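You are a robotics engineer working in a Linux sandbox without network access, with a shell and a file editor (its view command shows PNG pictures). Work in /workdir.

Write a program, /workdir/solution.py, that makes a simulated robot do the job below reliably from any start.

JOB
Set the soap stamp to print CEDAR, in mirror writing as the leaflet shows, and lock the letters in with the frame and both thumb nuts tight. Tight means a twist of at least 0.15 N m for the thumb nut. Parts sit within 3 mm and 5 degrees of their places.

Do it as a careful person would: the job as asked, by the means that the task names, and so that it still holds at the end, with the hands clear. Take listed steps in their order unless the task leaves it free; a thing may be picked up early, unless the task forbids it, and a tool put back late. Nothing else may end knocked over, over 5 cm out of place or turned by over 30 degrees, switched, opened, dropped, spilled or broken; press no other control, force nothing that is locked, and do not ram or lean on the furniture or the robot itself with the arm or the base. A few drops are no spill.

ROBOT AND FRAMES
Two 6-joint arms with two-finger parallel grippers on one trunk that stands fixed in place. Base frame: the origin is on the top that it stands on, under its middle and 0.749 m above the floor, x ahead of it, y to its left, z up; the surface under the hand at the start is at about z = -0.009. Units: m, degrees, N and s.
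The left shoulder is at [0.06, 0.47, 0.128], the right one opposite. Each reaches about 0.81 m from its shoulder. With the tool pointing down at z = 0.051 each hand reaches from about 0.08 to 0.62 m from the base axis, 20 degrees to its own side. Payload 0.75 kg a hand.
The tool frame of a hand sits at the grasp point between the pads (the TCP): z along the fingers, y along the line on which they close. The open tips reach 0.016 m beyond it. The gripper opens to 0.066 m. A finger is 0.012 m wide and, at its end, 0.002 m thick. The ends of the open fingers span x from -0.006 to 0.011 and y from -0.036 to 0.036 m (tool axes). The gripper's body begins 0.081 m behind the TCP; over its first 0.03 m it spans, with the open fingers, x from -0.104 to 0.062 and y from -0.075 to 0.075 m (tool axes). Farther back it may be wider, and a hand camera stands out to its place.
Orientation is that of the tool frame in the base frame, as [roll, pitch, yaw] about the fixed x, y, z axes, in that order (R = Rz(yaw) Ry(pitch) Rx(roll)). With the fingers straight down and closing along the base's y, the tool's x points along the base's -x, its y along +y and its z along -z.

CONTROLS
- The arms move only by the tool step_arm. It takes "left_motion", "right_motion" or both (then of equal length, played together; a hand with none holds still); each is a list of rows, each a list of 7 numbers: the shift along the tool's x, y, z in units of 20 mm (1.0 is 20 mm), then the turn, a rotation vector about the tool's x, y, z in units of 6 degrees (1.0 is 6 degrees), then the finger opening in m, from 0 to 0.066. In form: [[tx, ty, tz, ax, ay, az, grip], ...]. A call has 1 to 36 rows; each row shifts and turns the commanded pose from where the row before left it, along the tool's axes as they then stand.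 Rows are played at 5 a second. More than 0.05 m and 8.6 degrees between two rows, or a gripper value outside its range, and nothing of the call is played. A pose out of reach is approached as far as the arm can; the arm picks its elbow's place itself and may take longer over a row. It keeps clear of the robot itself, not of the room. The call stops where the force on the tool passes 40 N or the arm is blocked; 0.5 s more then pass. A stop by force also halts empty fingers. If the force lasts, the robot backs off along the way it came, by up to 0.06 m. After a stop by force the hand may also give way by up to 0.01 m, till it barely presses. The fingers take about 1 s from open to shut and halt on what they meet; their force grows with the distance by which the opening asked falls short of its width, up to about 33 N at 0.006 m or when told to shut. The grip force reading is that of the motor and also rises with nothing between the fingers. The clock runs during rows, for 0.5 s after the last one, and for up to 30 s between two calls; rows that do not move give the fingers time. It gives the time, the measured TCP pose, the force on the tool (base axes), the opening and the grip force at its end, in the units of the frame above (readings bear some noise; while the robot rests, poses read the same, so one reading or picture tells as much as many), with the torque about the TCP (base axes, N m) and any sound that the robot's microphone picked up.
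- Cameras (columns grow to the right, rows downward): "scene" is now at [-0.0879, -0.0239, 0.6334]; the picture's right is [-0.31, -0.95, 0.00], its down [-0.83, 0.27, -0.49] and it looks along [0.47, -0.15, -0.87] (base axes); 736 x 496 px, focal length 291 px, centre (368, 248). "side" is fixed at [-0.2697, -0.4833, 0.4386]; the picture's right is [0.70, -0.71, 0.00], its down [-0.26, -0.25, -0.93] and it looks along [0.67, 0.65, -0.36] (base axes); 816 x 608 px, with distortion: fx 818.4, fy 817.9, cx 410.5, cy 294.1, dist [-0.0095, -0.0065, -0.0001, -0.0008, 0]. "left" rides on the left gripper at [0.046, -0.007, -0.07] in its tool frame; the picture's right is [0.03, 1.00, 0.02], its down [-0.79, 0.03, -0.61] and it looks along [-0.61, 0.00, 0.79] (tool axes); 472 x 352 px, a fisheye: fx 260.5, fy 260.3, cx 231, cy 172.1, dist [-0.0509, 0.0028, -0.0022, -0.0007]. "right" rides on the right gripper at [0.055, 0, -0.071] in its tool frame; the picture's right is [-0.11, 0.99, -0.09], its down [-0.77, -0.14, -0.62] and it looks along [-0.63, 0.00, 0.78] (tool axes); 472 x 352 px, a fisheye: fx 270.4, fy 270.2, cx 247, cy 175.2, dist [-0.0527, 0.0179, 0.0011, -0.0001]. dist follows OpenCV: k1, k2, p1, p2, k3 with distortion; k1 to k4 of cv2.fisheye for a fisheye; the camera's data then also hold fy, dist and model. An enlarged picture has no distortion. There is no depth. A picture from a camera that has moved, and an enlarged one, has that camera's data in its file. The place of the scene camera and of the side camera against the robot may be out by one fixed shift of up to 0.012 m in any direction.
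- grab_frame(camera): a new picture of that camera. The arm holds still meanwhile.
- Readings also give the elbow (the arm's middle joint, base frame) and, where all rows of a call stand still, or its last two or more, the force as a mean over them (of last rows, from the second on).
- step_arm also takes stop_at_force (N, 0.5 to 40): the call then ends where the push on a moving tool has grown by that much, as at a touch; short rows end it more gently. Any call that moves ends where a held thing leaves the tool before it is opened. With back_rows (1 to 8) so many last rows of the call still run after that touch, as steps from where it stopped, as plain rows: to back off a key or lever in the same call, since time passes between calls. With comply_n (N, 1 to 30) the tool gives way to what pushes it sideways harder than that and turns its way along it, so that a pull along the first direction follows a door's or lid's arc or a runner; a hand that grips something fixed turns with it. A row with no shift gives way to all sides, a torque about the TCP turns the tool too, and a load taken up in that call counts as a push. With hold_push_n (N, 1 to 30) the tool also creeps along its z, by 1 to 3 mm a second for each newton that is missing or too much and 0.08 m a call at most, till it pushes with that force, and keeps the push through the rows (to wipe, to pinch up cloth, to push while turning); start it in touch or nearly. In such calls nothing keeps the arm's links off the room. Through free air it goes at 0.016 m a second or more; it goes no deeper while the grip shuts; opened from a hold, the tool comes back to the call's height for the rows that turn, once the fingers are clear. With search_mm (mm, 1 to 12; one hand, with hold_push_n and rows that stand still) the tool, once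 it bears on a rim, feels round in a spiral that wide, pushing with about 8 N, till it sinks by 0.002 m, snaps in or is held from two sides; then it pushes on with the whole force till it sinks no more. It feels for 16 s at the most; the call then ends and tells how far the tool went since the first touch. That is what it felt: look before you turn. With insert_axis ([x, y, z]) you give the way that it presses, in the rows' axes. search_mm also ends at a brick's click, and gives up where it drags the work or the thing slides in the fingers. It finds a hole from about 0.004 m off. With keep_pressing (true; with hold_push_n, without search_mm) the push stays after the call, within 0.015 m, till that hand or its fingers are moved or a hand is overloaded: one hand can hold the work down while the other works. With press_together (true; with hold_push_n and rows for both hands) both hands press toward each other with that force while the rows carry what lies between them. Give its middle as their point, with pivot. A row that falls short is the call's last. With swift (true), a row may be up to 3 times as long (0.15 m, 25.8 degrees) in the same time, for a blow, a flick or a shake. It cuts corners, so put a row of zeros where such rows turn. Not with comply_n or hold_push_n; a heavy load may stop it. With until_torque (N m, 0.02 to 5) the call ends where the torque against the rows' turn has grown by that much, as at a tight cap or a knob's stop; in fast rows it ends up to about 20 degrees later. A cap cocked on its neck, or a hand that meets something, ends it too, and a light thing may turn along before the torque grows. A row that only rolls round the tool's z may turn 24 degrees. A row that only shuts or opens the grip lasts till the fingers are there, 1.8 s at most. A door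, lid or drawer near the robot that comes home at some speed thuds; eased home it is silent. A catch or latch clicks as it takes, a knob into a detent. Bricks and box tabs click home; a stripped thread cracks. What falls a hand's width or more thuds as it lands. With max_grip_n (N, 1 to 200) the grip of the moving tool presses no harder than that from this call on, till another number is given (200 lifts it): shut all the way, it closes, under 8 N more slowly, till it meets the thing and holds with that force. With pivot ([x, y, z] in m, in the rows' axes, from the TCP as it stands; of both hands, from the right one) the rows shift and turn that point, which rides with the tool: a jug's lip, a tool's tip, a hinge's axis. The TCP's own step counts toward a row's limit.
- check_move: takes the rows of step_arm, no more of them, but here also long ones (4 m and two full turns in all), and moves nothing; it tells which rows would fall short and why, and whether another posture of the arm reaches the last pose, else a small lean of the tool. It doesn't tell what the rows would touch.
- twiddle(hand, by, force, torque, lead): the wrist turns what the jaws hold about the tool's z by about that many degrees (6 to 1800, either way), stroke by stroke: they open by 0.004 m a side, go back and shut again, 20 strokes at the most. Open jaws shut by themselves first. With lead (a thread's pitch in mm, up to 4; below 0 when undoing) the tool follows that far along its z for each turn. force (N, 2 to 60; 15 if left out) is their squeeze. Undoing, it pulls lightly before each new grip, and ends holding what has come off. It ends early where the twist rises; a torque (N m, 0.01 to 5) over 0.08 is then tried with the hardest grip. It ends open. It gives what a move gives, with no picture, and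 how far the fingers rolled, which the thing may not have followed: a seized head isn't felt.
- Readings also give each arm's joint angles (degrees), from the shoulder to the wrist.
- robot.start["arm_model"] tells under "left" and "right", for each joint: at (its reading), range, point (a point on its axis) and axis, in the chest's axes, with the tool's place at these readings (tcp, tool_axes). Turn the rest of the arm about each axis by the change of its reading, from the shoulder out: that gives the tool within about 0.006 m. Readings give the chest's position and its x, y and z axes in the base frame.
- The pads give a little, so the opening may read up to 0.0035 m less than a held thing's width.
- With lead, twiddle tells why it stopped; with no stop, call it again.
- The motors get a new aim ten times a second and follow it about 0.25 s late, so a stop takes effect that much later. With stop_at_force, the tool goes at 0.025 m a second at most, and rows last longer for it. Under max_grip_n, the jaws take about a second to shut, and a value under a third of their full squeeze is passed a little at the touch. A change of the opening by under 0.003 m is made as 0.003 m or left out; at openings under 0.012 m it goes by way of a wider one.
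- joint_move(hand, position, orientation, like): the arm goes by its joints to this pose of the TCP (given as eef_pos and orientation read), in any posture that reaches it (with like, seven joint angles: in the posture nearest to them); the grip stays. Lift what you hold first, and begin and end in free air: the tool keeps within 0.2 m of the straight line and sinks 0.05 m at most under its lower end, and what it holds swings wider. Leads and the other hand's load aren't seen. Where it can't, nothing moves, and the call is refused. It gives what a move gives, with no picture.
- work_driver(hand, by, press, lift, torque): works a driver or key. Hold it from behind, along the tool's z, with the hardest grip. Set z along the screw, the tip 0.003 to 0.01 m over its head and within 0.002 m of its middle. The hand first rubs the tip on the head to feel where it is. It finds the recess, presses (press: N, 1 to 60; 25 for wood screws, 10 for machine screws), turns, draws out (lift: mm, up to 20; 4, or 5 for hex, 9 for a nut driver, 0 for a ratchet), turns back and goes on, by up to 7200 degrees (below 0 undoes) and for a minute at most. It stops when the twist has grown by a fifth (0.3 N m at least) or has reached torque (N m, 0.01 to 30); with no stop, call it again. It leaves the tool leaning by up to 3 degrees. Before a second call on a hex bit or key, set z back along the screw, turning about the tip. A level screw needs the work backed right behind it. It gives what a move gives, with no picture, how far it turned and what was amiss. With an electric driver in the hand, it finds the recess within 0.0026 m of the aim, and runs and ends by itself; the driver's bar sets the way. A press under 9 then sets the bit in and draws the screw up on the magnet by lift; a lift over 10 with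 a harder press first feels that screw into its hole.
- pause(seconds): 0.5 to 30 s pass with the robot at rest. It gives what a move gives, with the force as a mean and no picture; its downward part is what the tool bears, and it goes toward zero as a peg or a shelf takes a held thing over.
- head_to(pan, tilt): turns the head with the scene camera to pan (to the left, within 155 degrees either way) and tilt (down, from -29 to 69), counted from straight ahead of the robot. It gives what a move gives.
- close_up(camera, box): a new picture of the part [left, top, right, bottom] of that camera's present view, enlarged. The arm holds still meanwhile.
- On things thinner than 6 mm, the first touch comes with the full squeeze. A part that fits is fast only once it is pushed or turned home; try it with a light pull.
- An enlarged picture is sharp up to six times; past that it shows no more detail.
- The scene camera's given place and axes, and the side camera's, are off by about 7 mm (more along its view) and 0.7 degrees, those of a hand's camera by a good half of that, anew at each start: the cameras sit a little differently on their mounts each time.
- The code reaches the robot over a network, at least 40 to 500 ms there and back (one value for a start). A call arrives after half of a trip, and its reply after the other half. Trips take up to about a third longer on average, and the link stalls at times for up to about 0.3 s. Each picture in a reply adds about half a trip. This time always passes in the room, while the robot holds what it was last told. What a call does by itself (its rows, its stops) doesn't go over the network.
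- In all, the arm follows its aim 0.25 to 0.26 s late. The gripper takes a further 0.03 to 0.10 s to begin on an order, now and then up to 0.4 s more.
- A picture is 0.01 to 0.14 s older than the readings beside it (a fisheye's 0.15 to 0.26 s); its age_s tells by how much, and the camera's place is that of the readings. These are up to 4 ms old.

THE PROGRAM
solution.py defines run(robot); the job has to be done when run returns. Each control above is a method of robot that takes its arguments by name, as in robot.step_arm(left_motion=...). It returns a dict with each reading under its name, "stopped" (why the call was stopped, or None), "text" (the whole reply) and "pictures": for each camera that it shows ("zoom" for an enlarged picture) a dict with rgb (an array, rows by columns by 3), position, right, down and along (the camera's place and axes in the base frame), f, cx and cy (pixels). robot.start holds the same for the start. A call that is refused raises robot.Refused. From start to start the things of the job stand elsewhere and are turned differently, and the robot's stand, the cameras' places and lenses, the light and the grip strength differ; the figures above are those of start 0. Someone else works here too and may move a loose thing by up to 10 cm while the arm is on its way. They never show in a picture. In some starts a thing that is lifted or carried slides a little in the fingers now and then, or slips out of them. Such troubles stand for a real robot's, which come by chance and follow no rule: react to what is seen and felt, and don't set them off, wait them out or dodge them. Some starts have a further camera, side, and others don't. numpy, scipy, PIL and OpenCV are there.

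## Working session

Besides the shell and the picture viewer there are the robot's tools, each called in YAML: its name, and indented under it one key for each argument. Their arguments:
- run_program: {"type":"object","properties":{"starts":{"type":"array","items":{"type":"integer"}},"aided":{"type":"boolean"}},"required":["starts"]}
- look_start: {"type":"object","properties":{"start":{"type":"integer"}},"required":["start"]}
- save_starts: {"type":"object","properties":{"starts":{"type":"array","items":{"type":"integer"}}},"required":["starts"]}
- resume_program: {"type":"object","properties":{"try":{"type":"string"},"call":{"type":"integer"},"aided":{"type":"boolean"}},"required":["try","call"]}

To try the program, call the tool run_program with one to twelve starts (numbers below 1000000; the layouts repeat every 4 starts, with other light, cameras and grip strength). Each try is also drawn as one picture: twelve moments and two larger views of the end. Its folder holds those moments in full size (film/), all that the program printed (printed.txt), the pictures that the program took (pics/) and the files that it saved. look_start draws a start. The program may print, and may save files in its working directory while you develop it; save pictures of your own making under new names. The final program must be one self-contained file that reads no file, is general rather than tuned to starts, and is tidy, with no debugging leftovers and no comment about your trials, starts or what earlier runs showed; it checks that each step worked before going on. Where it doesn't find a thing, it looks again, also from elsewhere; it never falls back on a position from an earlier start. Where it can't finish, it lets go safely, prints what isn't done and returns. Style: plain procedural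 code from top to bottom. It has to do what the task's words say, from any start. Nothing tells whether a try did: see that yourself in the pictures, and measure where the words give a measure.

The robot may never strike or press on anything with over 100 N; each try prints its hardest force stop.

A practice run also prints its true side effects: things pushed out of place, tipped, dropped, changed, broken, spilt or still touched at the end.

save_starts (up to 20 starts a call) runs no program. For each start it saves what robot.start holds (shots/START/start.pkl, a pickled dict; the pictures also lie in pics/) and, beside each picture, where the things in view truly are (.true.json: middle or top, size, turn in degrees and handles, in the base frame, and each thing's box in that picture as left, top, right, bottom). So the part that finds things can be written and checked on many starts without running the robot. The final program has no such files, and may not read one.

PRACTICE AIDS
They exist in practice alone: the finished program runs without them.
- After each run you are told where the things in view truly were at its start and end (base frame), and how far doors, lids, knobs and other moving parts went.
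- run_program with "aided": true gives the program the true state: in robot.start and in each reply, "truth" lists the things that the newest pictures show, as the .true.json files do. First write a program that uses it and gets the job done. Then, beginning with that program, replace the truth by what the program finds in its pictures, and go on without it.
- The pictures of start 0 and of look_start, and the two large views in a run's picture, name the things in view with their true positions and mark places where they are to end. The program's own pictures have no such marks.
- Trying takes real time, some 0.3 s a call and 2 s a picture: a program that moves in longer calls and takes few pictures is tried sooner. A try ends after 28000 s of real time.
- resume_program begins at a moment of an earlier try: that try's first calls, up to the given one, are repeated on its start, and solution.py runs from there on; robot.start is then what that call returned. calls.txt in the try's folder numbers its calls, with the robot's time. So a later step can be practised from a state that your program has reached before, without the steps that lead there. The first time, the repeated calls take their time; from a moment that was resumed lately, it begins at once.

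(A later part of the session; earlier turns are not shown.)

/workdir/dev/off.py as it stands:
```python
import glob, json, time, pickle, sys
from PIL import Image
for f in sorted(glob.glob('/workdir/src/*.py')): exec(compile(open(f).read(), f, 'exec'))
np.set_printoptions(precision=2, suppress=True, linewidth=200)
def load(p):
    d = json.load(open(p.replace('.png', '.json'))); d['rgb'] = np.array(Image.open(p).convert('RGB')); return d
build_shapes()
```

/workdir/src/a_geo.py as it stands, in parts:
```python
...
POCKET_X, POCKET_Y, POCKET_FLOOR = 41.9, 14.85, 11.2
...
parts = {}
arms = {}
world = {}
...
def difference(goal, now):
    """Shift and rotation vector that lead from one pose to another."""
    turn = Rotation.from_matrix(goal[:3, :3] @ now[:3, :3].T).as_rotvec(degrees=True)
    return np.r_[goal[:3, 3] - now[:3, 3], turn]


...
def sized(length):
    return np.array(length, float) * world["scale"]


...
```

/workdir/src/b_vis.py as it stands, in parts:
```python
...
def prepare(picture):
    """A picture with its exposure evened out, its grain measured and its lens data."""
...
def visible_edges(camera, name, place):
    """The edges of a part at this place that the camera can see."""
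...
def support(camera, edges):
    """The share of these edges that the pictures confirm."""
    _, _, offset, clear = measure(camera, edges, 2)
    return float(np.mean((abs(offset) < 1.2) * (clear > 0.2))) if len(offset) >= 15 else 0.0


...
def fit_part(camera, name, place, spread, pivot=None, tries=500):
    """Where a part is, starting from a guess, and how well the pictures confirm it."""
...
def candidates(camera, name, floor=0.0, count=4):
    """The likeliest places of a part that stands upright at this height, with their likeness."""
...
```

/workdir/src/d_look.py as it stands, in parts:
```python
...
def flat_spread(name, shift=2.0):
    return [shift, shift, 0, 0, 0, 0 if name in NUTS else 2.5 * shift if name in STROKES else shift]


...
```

```bash
cd /workdir; cut -c1-260 runs/017_start0/log.txt
```

```text
[266] PLAN nut 2 0.2 right lean 0 heading -107
[268] [(-107.0, [0.281, 0.026, 0.019]), (-157.0, [0.263, -0.036, 0.035])]
[269] look holder 0.76 trim [-1.47 -1.74 -0.02  0.35 -0.66 -0.05]
[269] NUT gap 1.17 0.81 [64.43  0.07 29.88] hand [ 2.47 -0.31  1.16  0.11 -0.87 -0.17]
[270] settle 1 calls 0.68 [ 0.08  0.02 -1.01  0.17 -0.4  -0.17]
[271] fingers 0 gap 26.5 7.0
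[272] 5 aim 0.0 q 0.0 [-0.16, 0.16, -0.04] [-1.7, -4.3, 1.8] 7.0 26.5 [(-107.0, [0.281, 0.026, 0.019]), (-157.0, [0.263, -0.036, 0.035])]
[273] 5 aim 3.0 q 2.1 [0.39, -0.04, 0.12] [-4.8, -11.2, 0.0] 6.4 26.3 [(-107.0, [0.281, 0.026, 0.019]), (-157.0, [0.263, -0.036, 0.035])]
[274] 5 aim 6.0 q 4.6 [-0.41, -0.04, 0.19] [-0.5, -1.6, 3.1] 6.9 26.5 [(-107.0, [0.281, 0.026, 0.019]), (-157.0, [0.263, -0.036, 0.035])]
[275] 5 aim 9.0 q 8.1 [0.37, 0.02, 0.13] [-5.3, -13.4, 0.2] 7.2 26.6 [(-107.0, [0.281, 0.026, 0.019]), (-157.0, [0.263, -0.036, 0.035])]
[276] 5 aim 12.0 q 11.09 [0.3, 0.02, 0.13] [-3.4, -9.0, 1.0] 5.7 26.8 [(-107.0, [0.281, 0.026, 0.019]), (-157.0, [0.263, -0.036, 0.035])]
[277] 5 aim 15.0 q 14.3 [-0.27, 0.19, 0.06] [2.9, 4.9, 3.4] 6.5 27.0 [(-107.0, [0.281, 0.026, 0.019]), (-157.0, [0.263, -0.036, 0.035])]
[278] 5 aim 18.0 q 17.4 [0.27, -0.04, 0.08] [-2.0, -5.6, 0.0] 6.6 27.2 [(-107.0, [0.281, 0.026, 0.019]), (-157.0, [0.263, -0.036, 0.035])]
[279] 5 aim 21.0 q 20.2 [0.35, 0.04, 0.13] [-3.0, -8.1, -1.3] 7.4 27.0 [(-107.0, [0.281, 0.026, 0.019]), (-157.0, [0.263, -0.036, 0.035])]
[280] 5 aim 24.0 q 23.19 [-0.32, 0.15, 0.02] [0.2, 0.9, 1.8] 6.3 26.8 [(-107.0, [0.281, 0.026, 0.019]), (-157.0, [0.263, -0.036, 0.035])]
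[281] fingers 41.8 gap 41.9 0.1
[282] [(-107.0, [0.281, 0.026, 0.019]), (-157.0, [0.263, -0.036, 0.035])]
[283] look holder 0.81 trim [-1.   -1.53 -0.2   0.31 -0.27 -0.  ]
[283] NUT gap 0.64 0.91 [64.18  0.04 29.35] hand [ -1.69  -0.23  -1.74  -0.07  -0.39 -23.93]
[285] settle 2 calls 0.37 [ 0.24 -0.09 -0.5   0.12 -0.51 -0.43]
[286] fingers 0 gap 26.3 8.9
[287] 8 aim 0.0 q 0.0 [-0.16, 0.02, 0.03] [2.8, 9.3, 0.6] 9.0 26.3 [(-107.0, [0.281, 0.026, 0.019]), (-157.0, [0.263, -0.036, 0.035])]
[288] 8 aim 3.0 q 2.1 [0.22, 0.06, 0.18] [0.2, -0.8, -0.3] 8.9 26.3 [(-107.0, [0.281, 0.026, 0.019]), (-157.0, [0.263, -0.036, 0.035])]
[289] 8 aim 6.0 q 4.7 [0.31, -0.27, 0.27] [-2.0, -4.9, 0.1] 8.8 26.3 [(-107.0, [0.281, 0.026, 0.019]), (-157.0, [0.263, -0.036, 0.035])]
[290] 8 aim 9.0 q 8.2 [0.35, -0.08, 0.21] [-0.6, -4.3, -0.5] 9.0 26.3 [(-107.0, [0.281, 0.026, 0.019]), (-158.0, [0.263, -0.036, 0.035])]
[291] 8 aim 12.0 q 10.89 [-0.39, 0.16, 0.2] [6.1, 13.8, 1.3] 10.4 26.5 [(-107.0, [0.281, 0.026, 0.019]), (-158.0, [0.263, -0.036, 0.035])]
[292] 8 aim 15.0 q 14.1 [-0.24, 0.13, 0.2] [4.6, 12.4, 2.1] 10.3 26.6 [(-107.0, [0.281, 0.026, 0.019]), (-158.0, [0.263, -0.036, 0.035])]
[293] 8 aim 18.0 q 17.31 [0.39, -0.08, 0.13] [-1.9, -7.8, -0.5] 7.0 26.8 [(-107.0, [0.281, 0.026, 0.019]), (-158.0, [0.263, -0.036, 0.035])]
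[294] 8 aim 21.0 q 20.2 [0.22, -0.18, 0.21] [2.2, 2.1, 0.1] 5.7 26.5 [(-107.0, [0.281, 0.026, 0.019]), (-158.0, [0.263, -0.036, 0.035])]
[295] 8 aim 24.0 q 23.0 [-0.07, -0.09, 0.21] [0.5, -0.4, -0.1] 6.1 26.3 [(-107.0, [0.281, 0.026, 0.019]), (-158.0, [0.263, -0.036, 0.035])]
[296] fingers 41.8 gap 42.1 0.1
[297] [(-107.0, [0.281, 0.026, 0.019]), (-158.0, [0.263, -0.036, 0.035])]
[298] look holder 0.81 trim [-0.91 -1.66 -0.29  0.14 -0.22  0.06]
[298] NUT gap 0.69 0.91 [64.16 -0.01 29.4 ] hand [  3.07   0.73  -1.8    0.32  -1.14 -24.08]
[299] settle 1 calls 0.85 [-0.77 -0.16  0.36  0.83 -0.19 -1.7 ]
[300] fingers 0 gap 26.3 12.3
[301] 14 aim 0.0 q 0.09 [0.11, 0.03, 0.01] [4.1, 8.4, 0.3] 12.8 26.3 [(-107.0, [0.281, 0.026, 0.019]), (-158.0, [0.263, -0.036, 0.035])]
[302] 14 aim 3.0 q 1.7 [-0.36, 0.02, 0.21] [5.7, 13.8, -0.1] 12.3 26.3 [(-107.0, [0.281, 0.026, 0.019]), (-158.0, [0.263, -0.036, 0.035])]
[303] 14 aim 6.0 q 4.2 [0.2, -0.19, 0.29] [2.5, 3.5, -0.7] 12.2 26.1 [(-107.0, [0.281, 0.026, 0.019]), (-159.0, [0.263, -0.036, 0.035])]
[304] 14 aim 9.0 q 7.3 [-0.02, -0.12, 0.26] [1.8, 2.2, 0.4] 12.6 26.3 [(-107.0, [0.281, 0.026, 0.019]), (-160.0, [0.263, -0.036, 0.035])]
[305] 14 aim 12.0 q 10.09 [0.05, -0.09, 0.31] [2.8, 2.9, -0.8] 13.5 26.5 [(-107.0, [0.281, 0.026, 0.019]), (-160.0, [0.263, -0.036, 0.035])]
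[306] 14 aim 15.0 q 13.49 [0.08, -0.08, 0.25] [2.3, 2.5, -0.5] 13.9 26.6 [(-107.0, [0.281, 0.026, 0.019]), (-160.0, [0.263, -0.036, 0.035])]
[307] 14 aim 18.0 q 16.49 [-0.05, -0.11, 0.21] [4.7, 6.9, -1.0] 14.0 26.6 [(-107.0, [0.281, 0.026, 0.019]), (-160.0, [0.263, -0.036, 0.035])]
[308] 14 aim 21.0 q 19.3 [0.24, -0.18, 0.26] [1.2, 2.7, -0.1] 14.5 26.6 [(-107.0, [0.281, 0.026, 0.019]), (-160.0, [0.263, -0.036, 0.035])]
[309] 14 aim 24.0 q 22.89 [0.03, -0.17, 0.23] [2.3, 5.4, -0.9] 13.9 26.6 [(-107.0, [0.281, 0.026, 0.019]), (-160.0, [0.263, -0.036, 0.035])]
[310] fingers 41.8 gap 41.6 0.0
[311] [(-107.0, [0.281, 0.026, 0.019]), (-160.0, [0.263, -0.036, 0.035])]
[312] look holder 0.82 trim [-0.82 -1.58 -0.32  0.27 -0.16  0.12]
[312] NUT gap 0.79 0.85 [64.22  0.02 29.51] hand [ -1.83   0.25   1.3    0.82   0.41 -25.19]
[316] settle 4 calls 1.03 [-0.96 -0.39  0.23  0.3   0.17  0.01]
[317] fingers 0 gap 26.3 19.1
[318] 22 aim 0.0 q 0.19 [-0.12, 0.24, -0.04] [0.6, 2.5, -0.4] 18.9 26.1 [(-107.0, [0.281, 0.026, 0.019]), (-160.0, [0.263, -0.036, 0.035])]
[319] 22 aim 3.0 q 2.19 [-0.43, 0.1, 0.12] [1.8, 4.7, 0.0] 19.2 25.9 [(-107.0, [0.281, 0.026, 0.019]), (-160.0, [0.263, -0.036, 0.035])]
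[320] 22 aim 6.0 q 4.49 [0.21, -0.14, 0.22] [0.2, 1.8, 0.4] 17.8 25.9 [(-107.0, [0.281, 0.026, 0.019]), (-160.0, [0.263, -0.036, 0.035])]
[321] 22 aim 9.0 q 7.0 [0.14, -0.03, 0.34] [2.5, 6.4, 0.2] 18.5 25.9 [(-107.0, [0.281, 0.026, 0.019]), (-161.0, [0.263, -0.036, 0.035])]
[322] 22 aim 12.0 q 9.99 [0.24, -0.08, 0.34] [0.2, -0.9, -1.1] 18.2 25.9 [(-107.0, [0.281, 0.026, 0.019]), (-162.0, [0.263, -0.035, 0.035])]
[323] 22 aim 15.0 q 12.79 [0.24, -0.05, 0.36] [-1.5, -1.2, 0.7] 19.1 25.9 [(-107.0, [0.281, 0.026, 0.019]), (-163.0, [0.263, -0.035, 0.035])]
[324] 22 aim 18.0 q 15.29 [-0.13, 0.09, 0.5] [2.5, 5.1, 3.5] 19.0 26.1 [(-107.0, [0.281, 0.026, 0.019]), (-163.0, [0.263, -0.035, 0.035])]
[325] 22 aim 21.0 q 18.5 [0.08, -0.06, 0.5] [1.0, 3.6, 3.3] 19.2 26.3 [(-107.0, [0.282, 0.026, 0.019]), (-163.0, [0.263, -0.035, 0.035])]
[326] 22 aim 24.0 q 21.29 [0.19, -0.16, 0.48] [-1.1, -2.7, 1.4] 19.8 26.3 [(-107.0, [0.282, 0.026, 0.019]), (-164.0, [0.263, -0.035, 0.035])]
[327] fingers 41.8 gap 41.2 0.0
[328] [(-107.0, [0.282, 0.027, 0.019]), (-164.0, [0.263, -0.035, 0.035])]
[329] look holder 0.81 trim [-4.84  1.47 -0.42  0.63 -0.23  0.16]
[329] NUT gap 0.99 0.82 [64.38 -0.06 29.71] hand [ -0.81   2.34   0.04   0.28   0.31 -23.76]
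[334] settle 5 calls 0.43 [ 0.4   0.18 -0.04 -0.01 -0.12 -0.37]
[335] fingers 0 gap 24.5 33.1
[336] 200 aim 0.0 q -0.1 [0.29, 0.03, 0.09] [-4.8, -6.2, 0.3] 33.4 24.5 [(-107.0, [0.282, 0.027, 0.019]), (-164.0, [0.263, -0.035, 0.035])]
[337] 200 aim 3.0 q 1.0 [0.26, -0.25, 0.42] [-0.9, -0.7, 0.0] 32.6 24.5 [(-107.0, [0.282, 0.027, 0.019]), (-164.0, [0.263, -0.035, 0.035])]
[338] 200 aim 6.0 q 3.51 [0.27, -0.41, 0.41] [-2.0, -4.1, 0.6] 33.0 24.3 [(-107.0, [0.282, 0.027, 0.019]), (-164.0, [0.263, -0.035, 0.035])]
[339] 200 aim 9.0 q 8.5 [0.14, -0.14, 0.11] [-1.2, 0.2, 1.9] 33.5 23.2 [(-107.0, [0.282, 0.027, 0.019]), (-164.0, [0.263, -0.035, 0.035])]
[340] 200 aim 12.0 q 11.4 [0.08, -0.08, 0.1] [-0.3, 0.7, 4.1] 33.0 22.3 [(-107.0, [0.282, 0.027, 0.019]), (-164.0, [0.263, -0.035, 0.035])]
[341] 200 aim 15.0 q 14.31 [0.09, -0.06, 0.16] [0.4, -0.3, 3.4] 33.2 21.8 [(-107.0, [0.282, 0.027, 0.019]), (-164.0, [0.263, -0.035, 0.035])]
[342] 200 aim 18.0 q 16.61 [0.12, -0.07, 0.22] [-4.5, -7.8, 2.5] 33.0 21.2 [(-107.0, [0.282, 0.027, 0.019]), (-164.0, [0.263, -0.035, 0.035])]
[343] 200 aim 21.0 q 19.7 [-0.22, 0.05, 0.24] [-1.1, 0.5, 6.3] 33.0 20.3 [(-107.0, [0.282, 0.027, 0.019]), (-164.0, [0.263, -0.035, 0.035])]
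[344] 200 aim 24.0 q 23.09 [-0.52, 0.31, 0.11] [-3.0, -4.7, 7.2] 33.7 16.9 [(-107.0, [0.282, 0.027, 0.019]), (-164.0, [0.263, -0.035, 0.035])]
[345] fingers 41.8 gap 41.8 0.1
[346] [(-107.0, [0.282, 0.027, 0.019]), (-164.0, [0.263, -0.035, 0.035])]
[347] look holder 0.81 trim [-1.3  -2.39 -0.27  0.24 -0.36  0.14]
[347] NUT gap 1.02 0.85 [64.42 -0.08 29.73] hand [  7.05   4.44   0.3    0.48  -1.06 -24.04]
[351] settle 4 calls 0.82 [ 0.74 -0.02 -0.02  0.22  0.33 -0.08]
[352] fingers 0 gap 25.6 32.9
[353] 200 aim 0.0 q 0.09 [0.14, -0.03, 0.1] [2.3, 3.7, 0.2] 32.9 25.6 [(-107.0, [0.282, 0.027, 0.019]), (-164.0, [0.263, -0.035, 0.035])]
[354] 200 aim 3.0 q 1.41 [-0.09, 0.05, 0.29] [3.8, 8.2, 2.4] 32.6 25.4 [(-107.0, [0.282, 0.027, 0.019]), (-164.0, [0.263, -0.035, 0.035])]
[355] 200 aim 6.0 q 4.0 [0.15, 0.08, 0.35] [1.4, -1.7, 2.2] 33.1 25.4 [(-107.0, [0.282, 0.027, 0.019]), (-164.0, [0.263, -0.035, 0.035])]
[356] 200 aim 9.0 q 7.0 [0.2, 0.12, 0.43] [0.9, -2.8, 1.6] 32.8 25.4 [(-107.0, [0.282, 0.027, 0.019]), (-164.0, [0.263, -0.035, 0.035])]
[357] 200 aim 12.0 q 9.5 [0.01, 0.12, 0.56] [2.6, 2.5, 4.4] 33.4 25.4 [(-107.0, [0.282, 0.027, 0.019]), (-165.0, [0.263, -0.034, 0.035])]
[358] 200 aim 15.0 q 14.8 [0.01, -0.22, 0.16] [0.9, 0.8, 4.6] 32.9 24.3 [(-107.0, [0.282, 0.027, 0.019]), (-165.0, [0.263, -0.034, 0.035])]
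[359] 200 aim 18.0 q 17.41 [0.05, -0.13, 0.18] [1.1, -2.2, 3.8] 32.8 23.8 [(-107.0, [0.282, 0.027, 0.019]), (-165.0, [0.263, -0.034, 0.035])]
[360] 200 aim 21.0 q 20.2 [0.14, -0.24, 0.22] [-2.9, -8.8, 0.4] 33.5 23.2 [(-107.0, [0.282, 0.027, 0.019]), (-165.0, [0.263, -0.034, 0.035])]
[361] 200 aim 24.0 q 22.91 [0.22, 0.16, 0.27] [-0.7, -3.5, 4.5] 33.1 22.9 [(-107.0, [0.282, 0.028, 0.019]), (-165.0, [0.263, -0.034, 0.035])]
[362] fingers 41.8 gap 41.9 0.0
[363] [(-107.0, [0.282, 0.028, 0.019]), (-165.0, [0.263, -0.034, 0.035])]
[364] look holder 0.81 trim [-1.38 -3.16 -0.35  0.15 -0.17  0.26]
[364] NUT gap 0.96 0.82 [64.32 -0.09 29.67] hand [  4.59  -0.23   0.32   0.21  -0.46 -23.87]
```

```bash
cd /workdir; for d in runs/005_* runs/011_*; do echo $d $(stat -c %y $d/pics/$(ls $d/pics | head -1)) $(stat -c %y $d/film.png); done; ls runs/011_start0/pics | grep -c png; ls runs/011_start0 | tr '\n' ' '; grep -v "^\[[0-9]*\] move" runs/011_start0/log.txt | cut -c1-170 | sed -n '1,30p;118,160p'
```

```text
runs/005_start0 1970-01-01 00:00:00.000000000 +0000 1970-01-01 00:00:00.000000000 +0000
runs/005_start1 1970-01-01 00:00:00.000000000 +0000 1970-01-01 00:00:00.000000000 +0000
runs/005_start2 1970-01-01 00:00:00.000000000 +0000 1970-01-01 00:00:00.000000000 +0000
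runs/005_start3 1970-01-01 00:00:00.000000000 +0000 1970-01-01 00:00:00.000000000 +0000
runs/011_start0 1970-01-01 00:00:00.000000000 +0000 1970-01-01 00:00:00.000000000 +0000
68
calls.txt film film.png joints.pkl log.txt pics printed.txt solution.py state_A.pkl state_C.pkl state_D.pkl state_E.pkl state_R.pkl state_frame.pkl state_nuts.pkl v0032.jpg v0034.jpg v0042.jpg v0051.jpg v0056.jpg v0067.jpg v0073.jpg v0075.jpg v0083.jpg v0088.jpg v0096.jpg v0104.jpg v0110.jpg v0112.jpg v0120.jpg v0125.jpg v0130.jpg v0140.jpg v0146.jpg v0148.jpg v0156.jpg v0163.jpg v0167.jpg v0180.jpg v0186.jpg v0188.jpg v0196.jpg v0204.jpg v0208.jpg v0215.jpg v0221.jpg v0223.jpg v0235.jpg v0237.jpg v0254.jpg v0257.jpg v0259.jpg v0264.jpg [28] ready 1.164785268444671 ['holder', 'frame', 'nut 1', 'nut 2', 'C', 'E', 'D', 'A', 'R', 'T', 'L', 'M'] 63.32009744644165
[28] CHECKPOINT C 63
[30] PLAN C 0.76 right lean 0 heading -107
[32] look C 0.91 trim [ 0.63  0.44 -0.75  0.24  0.07  0.11]
[32]    refit C 0.98 [142.91  90.72   0.    89.14]
[34] look C 0.95 trim [ 0.02 -0.11 -0.12  0.3   0.07  0.22]
[34]    refit C 0.98 [142.91  90.74   0.    89.06]
[36] settle 1 calls 0.48 [ 0.16  0.39  0.36  0.29 -0.04 -0.32]
[37] fingers 0 gap 22.9 22.5
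[42]    grip [-1.55 -0.14 -0.74 -0.87 -0.1   0.54]
[42] look holder 0.9 trim [-0.41 -0.76 -1.48  0.26 -0.32  0.14] held 0.9 [33.23 -0.33 55.24 -0.63 -0.31  0.44]
[46] settle 3 calls 0.23 [ 0.28  0.35 -0.38  0.1  -0.2   0.19]
[48] settle 1 calls 0.75 [ 0.96 -0.17  0.06 -0.19 -0.12 -0.22]
[50] settle 1 calls 0.43 [-0.17  0.65  0.39  0.22  0.1  -0.01]
[51]    grip [-1.15  0.13 -0.22 -0.02 -0.29 -0.08]
[51] look holder 0.82 trim [-0.79 -0.99 -0.6   0.34 -0.22  0.24] held 0.89 [35.28  0.43 30.44  0.94 -0.03 -0.54]
[52] settle 1 calls 0.81 [-1.96 -0.19  6.62  0.24  0.81  0.01]
[55] sink 3 -1.31 [34.98 -0.7  19.19  0.04 -0.17  0.08] [-1.2, -1.7, 1.2]
[56]    grip [-1.01 -0.13  0.44 -0.41  0.61 -0.13]
[56] look holder 0.89 trim [-0.52 -1.24 -0.38  0.35 -0.11  0.14] held 0.91 [35.37 -0.72 20.08 -0.46  0.71 -0.06]
[61] settle 5 calls 0.39 [-1.06  0.21  4.35 -0.2   0.41  0.04]
[62] sink 1 0.39 [37.8  -0.07 13.44 -0.27 -0.04  0.05] [-0.6, -2.4, 2.4]
[63] fingers 31.7 gap 31.7 0.1
[67] look holder 0.94 trim [-0.45 -0.65 -0.93  0.33 -0.23  0.15]
[67]    refit C 0.87 [37.9   0.03 13.05  0.46]
[69] CHECKPOINT E 132
[71] PLAN E 0.83 left lean 0 heading 73
[73] look E 0.92 trim [-0.91 -0.96 -1.89  0.23 -0.18 -0.3 ]
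[73]    refit E 0.97 [-202.44   30.02    0.     10.16]
[75] look E 0.93 trim [-1.53 -0.77 -1.18  0.21 -0.1  -0.39]
[204] look holder 0.87 trim [-1.26 -0.79  0.72  0.31  0.1  -0.15] held 0.91 [-41.34   0.26  29.78   0.1    0.11   0.17]
[205] settle 1 calls 0.76 [ 0.58  1.21  4.97  0.39 -0.17 -0.  ]
[207] sink 2 -0.12 [-38.33  -1.28  20.38  -0.24   0.42  -0.11] [-1.7, 3.3, 1.8]
[208]    grip [ 0.44 -0.11  0.11 -0.33  0.19  0.09]
[208] look holder 0.91 trim [-1.35 -0.52  0.86  0.04  0.17 -0.13] held 0.89 [-38.11  -1.37  20.48  -0.18  -0.13   0.09]
[209] settle 1 calls 0.27 [ 0.68  0.53  3.72  0.12 -0.05  0.05]
[210] sink 1 0.0 [-37.8   -0.36  13.05  -0.2    0.29   0.08] [-1.5, 1.4, 2.5]
[211] fingers 31.7 gap 31.9 0.1
[215] look holder 0.99 trim [-0.54 -0.16 -0.68 -0.51  0.01 -0.16]
[215]    refit C 0.96 [37.4  -0.11 13.05  0.5 ]
[215]    refit E 0.91 [18.67 -0.17 13.05 -0.28]
[215]    refit D 0.95 [ 0.08 -0.04 13.05 -0.49]
[215]    refit A 0.98 [-19.1    0.4   13.05   0.13]
[215]    refit R 0.95 [-38.28  -0.36  13.05  -0.22]
[217] CHECKPOINT frame 396
[219] PLAN frame 7.62 left lean 0 heading 73
[221] look frame 0.95 trim [-1.76 -0.07 -0.32 -0.28  0.22  0.02]
[221]    refit frame 0.96 [-4.62 97.33  7.37 17.5 ]
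[223] look frame 0.95 trim [-2.69 -0.2  -0.08 -0.21 -0.2  -0.02]
[223]    refit frame 0.95 [-4.62 97.33  7.37 17.5 ]
[229] settle 5 calls 0.88 [-0.72 -0.88  0.04  0.24  0.04 -0.05]
[230] fingers 0 gap 45.9 22.6
[235]    grip [ 0.71 -0.09 -0.35 -0.09 -0.34  0.11]
[235] look holder 0.9 trim [-0.58  0.34  0.85 -0.2   0.43 -0.17] held 0.95 [ 3.8   0.08 61.97  0.   -0.84  0.17]
[237]    grip [ 0.76 -0.1  -0.39 -0.05 -0.28  0.09]
[237] look holder 0.86 trim [-1.03  0.25  0.82 -0.06  0.28 -0.21] held 0.95 [-1.08  0.38 53.79  0.29 -0.1   0.05]
[251] settle 14 calls 1.17 [-0.22 -0.08  4.67 -0.16  0.07  0.01]
[253] sink 2 0.27 [-0.06  0.05 43.66  0.01  0.08  0.01] [0.1, -0.4, 3.6]
[254]    grip [ 0.7  -0.11 -0.43 -0.37 -0.32  0.09]
[254] look holder 0.87 trim [-1.38  0.21  1.31  0.04  0.18 -0.18] held 0.97 [ 0.08 -0.2  44.11  0.39  0.24  0.04]
[255] settle 1 calls 0.68 [-0.22 -0.68  5.26 -0.81 -0.07  0.15]
[256] sink 1 -0.42 [-0.92 -0.7  32.6  -0.24  0.92  0.06] [-5.3, 11.7, -0.7]
[257]    grip [ 1.35 -0.09 -0.22 -0.57 -0.18  0.06]
[257] look holder 0.82 trim [-1.55  0.13  1.15 -0.43  0.05 -0.28] held 0.97 [-1.34 -0.75 32.63  0.22  0.38 -0.07]
[258] settle 1 calls 0.85 [ 0.08 -0.8  -0.34 -0.39 -0.21 -0.04]
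[259]    grip [ 0.85 -0.11 -0.02  1.71 -0.04 -0.02]
[259] look holder 0.84 trim [-2.01  0.35  1.23 -0.35 -0.03 -0.28] held 1.0 [ 0.27  0.33 27.43 -1.85  0.17 -0.12]
[260] fingers 54.8 gap 54.9 0.0
[264] look holder 0.97 trim [-1.04  0.19  0.26 -0.62  0.07 -0.11]
[264]    refit frame 1.0 [ 1.04  0.56 22.83 -0.06]
[264]    refit C 0.88 [37.42 -0.03 13.05 -0.16]
[264]    refit E 0.99 [18.57 -0.11 13.05 -0.35]
[264]    refit D 0.93 [ 0.15  0.02 13.05 -0.29]
```

```bash
cd /workdir; ls runs/011_start0/pics | grep png | tr '\n' ' '; grep -n close_up runs/011_start0/calls.txt | tr '\n' ' ' | cut -c1-1500; ls runs/012_start0/pics | grep png | head; cat dev/mont.py
```

```text
000_left.png 000_right.png 000_scene.png 000_side.png 006_scene.png 007_zoom.png 008_zoom.png 010_zoom.png 011_zoom.png 012_zoom.png 015_zoom.png 017_zoom.png 020_zoom.png 023_zoom.png 027_zoom.png 030_zoom.png 033_zoom.png 036_zoom.png 039_zoom.png 040_zoom.png 043_zoom.png 045_zoom.png 056_zoom.png 067_zoom.png 073_zoom.png 087_zoom.png 090_zoom.png 091_zoom.png 094_zoom.png 096_zoom.png 106_zoom.png 111_zoom.png 121_zoom.png 130_zoom.png 133_zoom.png 134_zoom.png 137_zoom.png 139_zoom.png 148_zoom.png 154_zoom.png 160_zoom.png 171_zoom.png 174_zoom.png 175_zoom.png 178_zoom.png 180_zoom.png 189_zoom.png 197_zoom.png 201_zoom.png 215_zoom.png 218_zoom.png 219_zoom.png 222_zoom.png 224_zoom.png 232_zoom.png 241_zoom.png 245_zoom.png 253_zoom.png 256_zoom.png 257_zoom.png 260_zoom.png 262_zoom.png 275_zoom.png 277_zoom.png 295_zoom.png 298_zoom.png 300_zoom.png 306_zoom.png 6:6 8.6 s close_up 7:7 13.4 s close_up 8:8 14.1 s close_up 9:9 14.8 s close_up 10:10 15.4 s close_up 12:12 25.1 s close_up 14:14 28.5 s close_up 16:16 33.5 s close_up 18:18 40.0 s close_up 21:21 50.3 s close_up 23:23 53.7 s close_up 25:25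 58.4 s close_up 27:27 65.0 s close_up 29:29 70.6 s close_up 30:30 71.3 s close_up 32:32 77.1 s close_up 34:34 80.3 s close_up 42:42 96.3 s close_up 51:51 110.5 s close_up 56:56 118.0 s close_up 67:67 136.1 s close_up 70:70 141.1 s close_up 71:71 141.7 s close_up 73:73 148.4 s close_up 75:75 151.6 s close_up 83:83 170.2 s close_up 88:88 178.0 s close_up 96:96 190.8 s close_up 104:104 204.4 s close_up 107:107 209.3 s close_up 108:108 210.0 s close_up 110:110 217.9 s close_up 112:112 221.1 s close_up 120:120 239.6 s close_up 125:125 247.1 s close_up 130:130 254.8 s close_up 140:140 272.4 s close_up 143:143 277.5 s close_up 144:144 278.1 s close_up 146:146 285.2 s close_up 148:148 288.4 s close_up 156:156 305.6 s close_up 163:163 316.7 s close_up 167:167 323.2 s close_up 180:180 345.1 s close_up 183:183 350.4 s close_up 184:184 351.0 s close_up 186:186 356.4 s close_up 188:188 359.8 s close_up 196:196 374.7 s close_up 204:204 387.6 s close_up 208:208 393.5 s close_up 215:215 405.1 s close_up 218:218 410.1 s close_up 219:219 410.8 s close_up 221:221 417.6 s close_up 223:223 420.8 s close_up 235:235 442.7 s close_up 237:237 445.4 s close_up 254:254 473.7 s close_up 257:257 478.5 s close_up 259:259 481.0 s close_up 264:264 489.2 s close_up 
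310_zoom.png
311_zoom.png
313_zoom.png
315_zoom.png
324_zoom.png
326_zoom.png
345_zoom.png
349_zoom.png
351_zoom.png
355_zoom.png
import sys, cv2, numpy as np
def mont(ims, cols, out, W=None):
    ims=[cv2.imread(i) if isinstance(i,str) else i for i in ims]
    if W: ims=[cv2.resize(i,(W,int(i.shape[0]*W/i.shape[1])),interpolation=cv2.INTER_AREA if i.shape[1]>W else cv2.INTER_CUBIC) for i in ims]
    h=max(i.shape[0] for i in ims); w=max(i.shape[1] for i in ims)
    rows=(len(ims)+cols-1)//cols
    M=np.zeros((rows*h,cols*w,3),np.uint8)
    for k,i in enumerate(ims):
        if i.ndim==2: i=cv2.cvtColor(i,cv2.COLOR_GRAY2BGR)
        M[k//cols*h:k//cols*h+i.shape[0],k%cols*w:k%cols*w+i.shape[1]]=i
    cv2.imwrite(out,M)
if __name__=='__main__':
    mont(sys.argv[3:],int(sys.argv[1]),'/workdir/m.png',int(sys.argv[2]))
```

View /workdir/runs/011_start0/film.png

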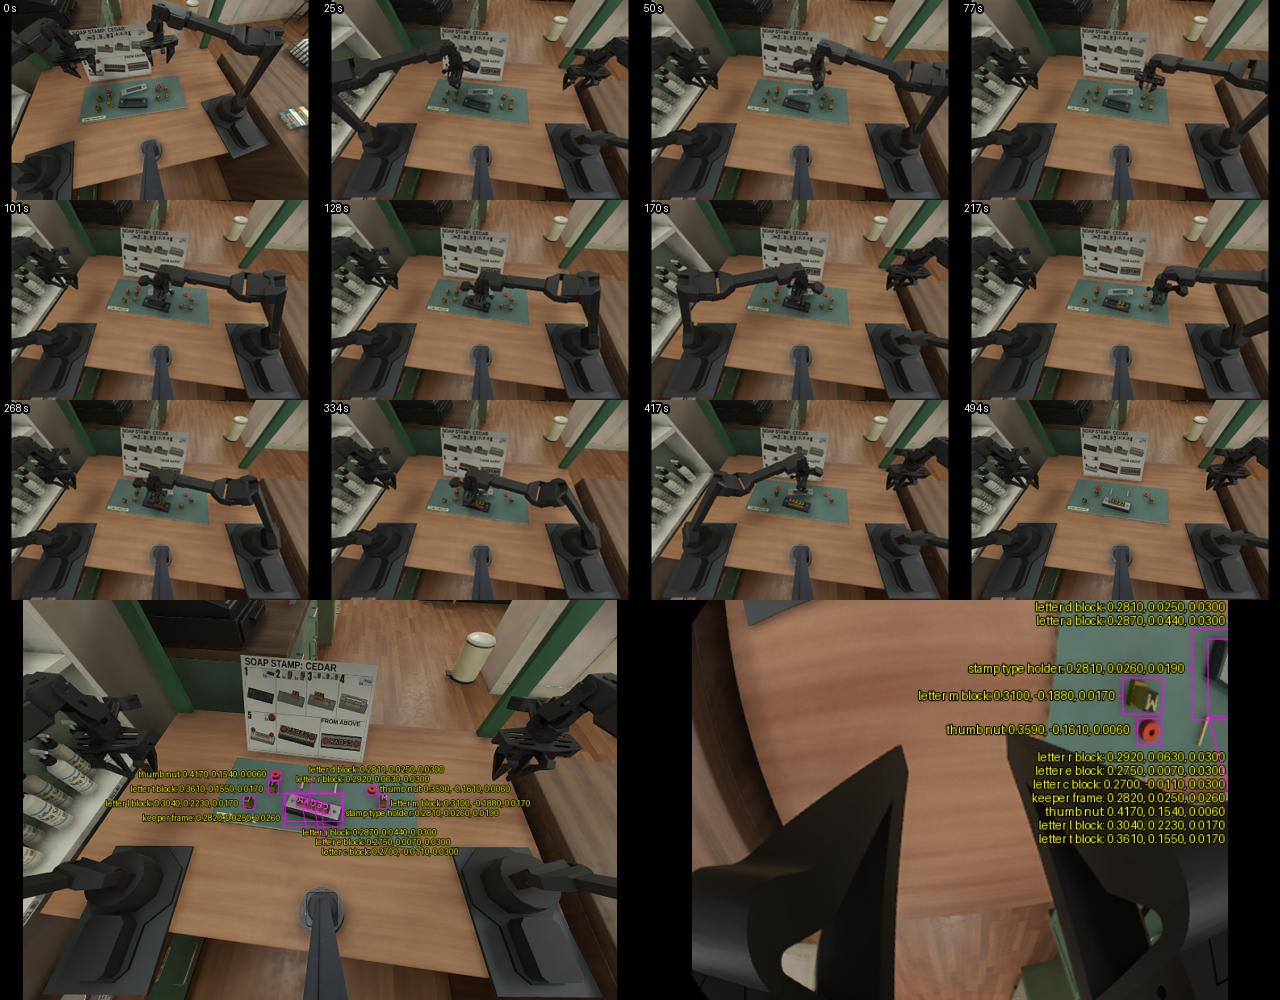

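```bash
cd /workdir
cat > dev/t1.py <<'EOF'
exec(open('/workdir/dev/off.py').read())
for st, pics in (('frame', ['011_start0/pics/256', '011_start0/pics/257']), ('nuts', ['012_start0/pics/310', '012_start0/pics/311'])):
    p, a, w, n = pickle.load(open(f'runs/011_start0/state_{st}.pkl', 'rb')); parts.clear(); parts.update(p); arms.update(a); world.update(w)
    cam = {'pose': world['scene'], 'views': [prepare(load(f'runs/{x}_zoom.png')) for x in pics], 'fingers': []}
    for name in parts:
        pl, s = fit_part(cam, name, parts[name], flat_spread(name, 1.5))
        print(name, round(support(cam, visible_edges(cam, name, parts[name])), 2), round(s, 2), difference(pl, parts[name])[[0, 1, 5]])
    for name, floor in (('holder', 0), ('frame', sized(20.4)), ('C', sized(POCKET_FLOOR)), ('D', sized(POCKET_FLOOR)), ('E', sized(POCKET_FLOOR)), ('A', sized(POCKET_FLOOR)), ('R', sized(POCKET_FLOOR))):
        t = time.time()
        print(name, [(round(float(s), 2), difference(pl, parts[name])[[0, 1, 5]]) for s, pl in candidates(cam, name, float(floor))], round(time.time() - t, 1))
EOF
python3 dev/t1.py; python3 dev/mont.py 2 640 runs/011_start0/pics/256_zoom.png runs/011_start0/pics/257_zoom.png runs/012_start0/pics/310_zoom.png runs/012_start0/pics/311_zoom.png
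```

```text
holder 0.97 0.97 [ 0.01 -0.    0.  ]
frame 0.98 0.98 [ 0.   -0.01  0.  ]
nut 1 0.91 0.91 [-0.02  0.    0.  ]
nut 2 0.93 0.94 [ 0.02 -0.01  0.  ]
C 0.71 0.86 [-0.49 -0.59 -0.74]
E 0.79 0.95 [-0.49 -0.6  -0.78]
D 0.82 0.97 [-0.48 -0.41  0.81]
A 0.87 0.97 [-0.51 -0.35 -0.31]
R 0.9 0.96 [-0.4  -0.26  0.51]
T 0.91 0.91 [-0.    0.   -0.01]
L 0.92 0.92 [-0.   -0.01 -0.02]
M 0.93 0.93 [ 0.   -0.02 -0.  ]
holder [(0.49, array([-1.5 ,  1.21,  2.07]))] 0.4
frame [(0.72, array([-10.88,   1.37,  -0.43])), (0.36, array([-10.88,  86.98,  -0.43]))] 0.4
C [(0.86, array([ 0.6 , -0.85,  6.57]))] 0.7
D [(0.89, array([ 0.06, -0.39, -2.44]))] 0.0
E [(0.88, array([-0.14, -0.5 , -2.65]))] 0.0
A [(0.86, array([-0.13, -0.33, -3.06])), (0.52, array([-32.74, -79.54, 176.94])), (0.46, array([-60.74, 138.64,  -3.06]))] 0.0
R [] 0.0
holder 0.96 0.96 [-0.01  0.08  0.01]
frame 0.95 0.98 [0.14 0.34 0.11]
nut 1 0.91 0.9 [-0.01 -0.02  0.  ]
nut 2 0.93 0.93 [0.03 0.01 0.  ]
C 0.64 0.94 [-0.46 -0.53  0.51]
E 0.72 0.96 [-0.64 -0.93  0.72]
D 0.88 0.95 [-0.46 -0.3   0.94]
A 0.99 0.97 [-0.45 -0.19  0.05]
R 0.96 0.97 [-0.32 -0.02  0.15]
T 0.91 0.91 [ 0.   -0.   -0.04]
L 0.92 0.92 [ 0.    0.   -0.02]
M 0.93 0.94 [0.02 0.   0.08]
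holder [] 0.4
frame [(0.46, array([2.22, 1.76, 2.13]))] 0.4
C [(0.79, array([-0.38, -0.59, -2.77]))] 0.7
D [(0.79, array([ 0.02, -0.3 , -2.64]))] 0.0
E [(0.77, array([-0.28, -0.21, -2.58])), (0.2, array([ -18.66, -177.04,  -72.58]))] 0.0
A [(0.76, array([-0.68,  0.18, -3.01]))] 0.0
R [] 0.0
```

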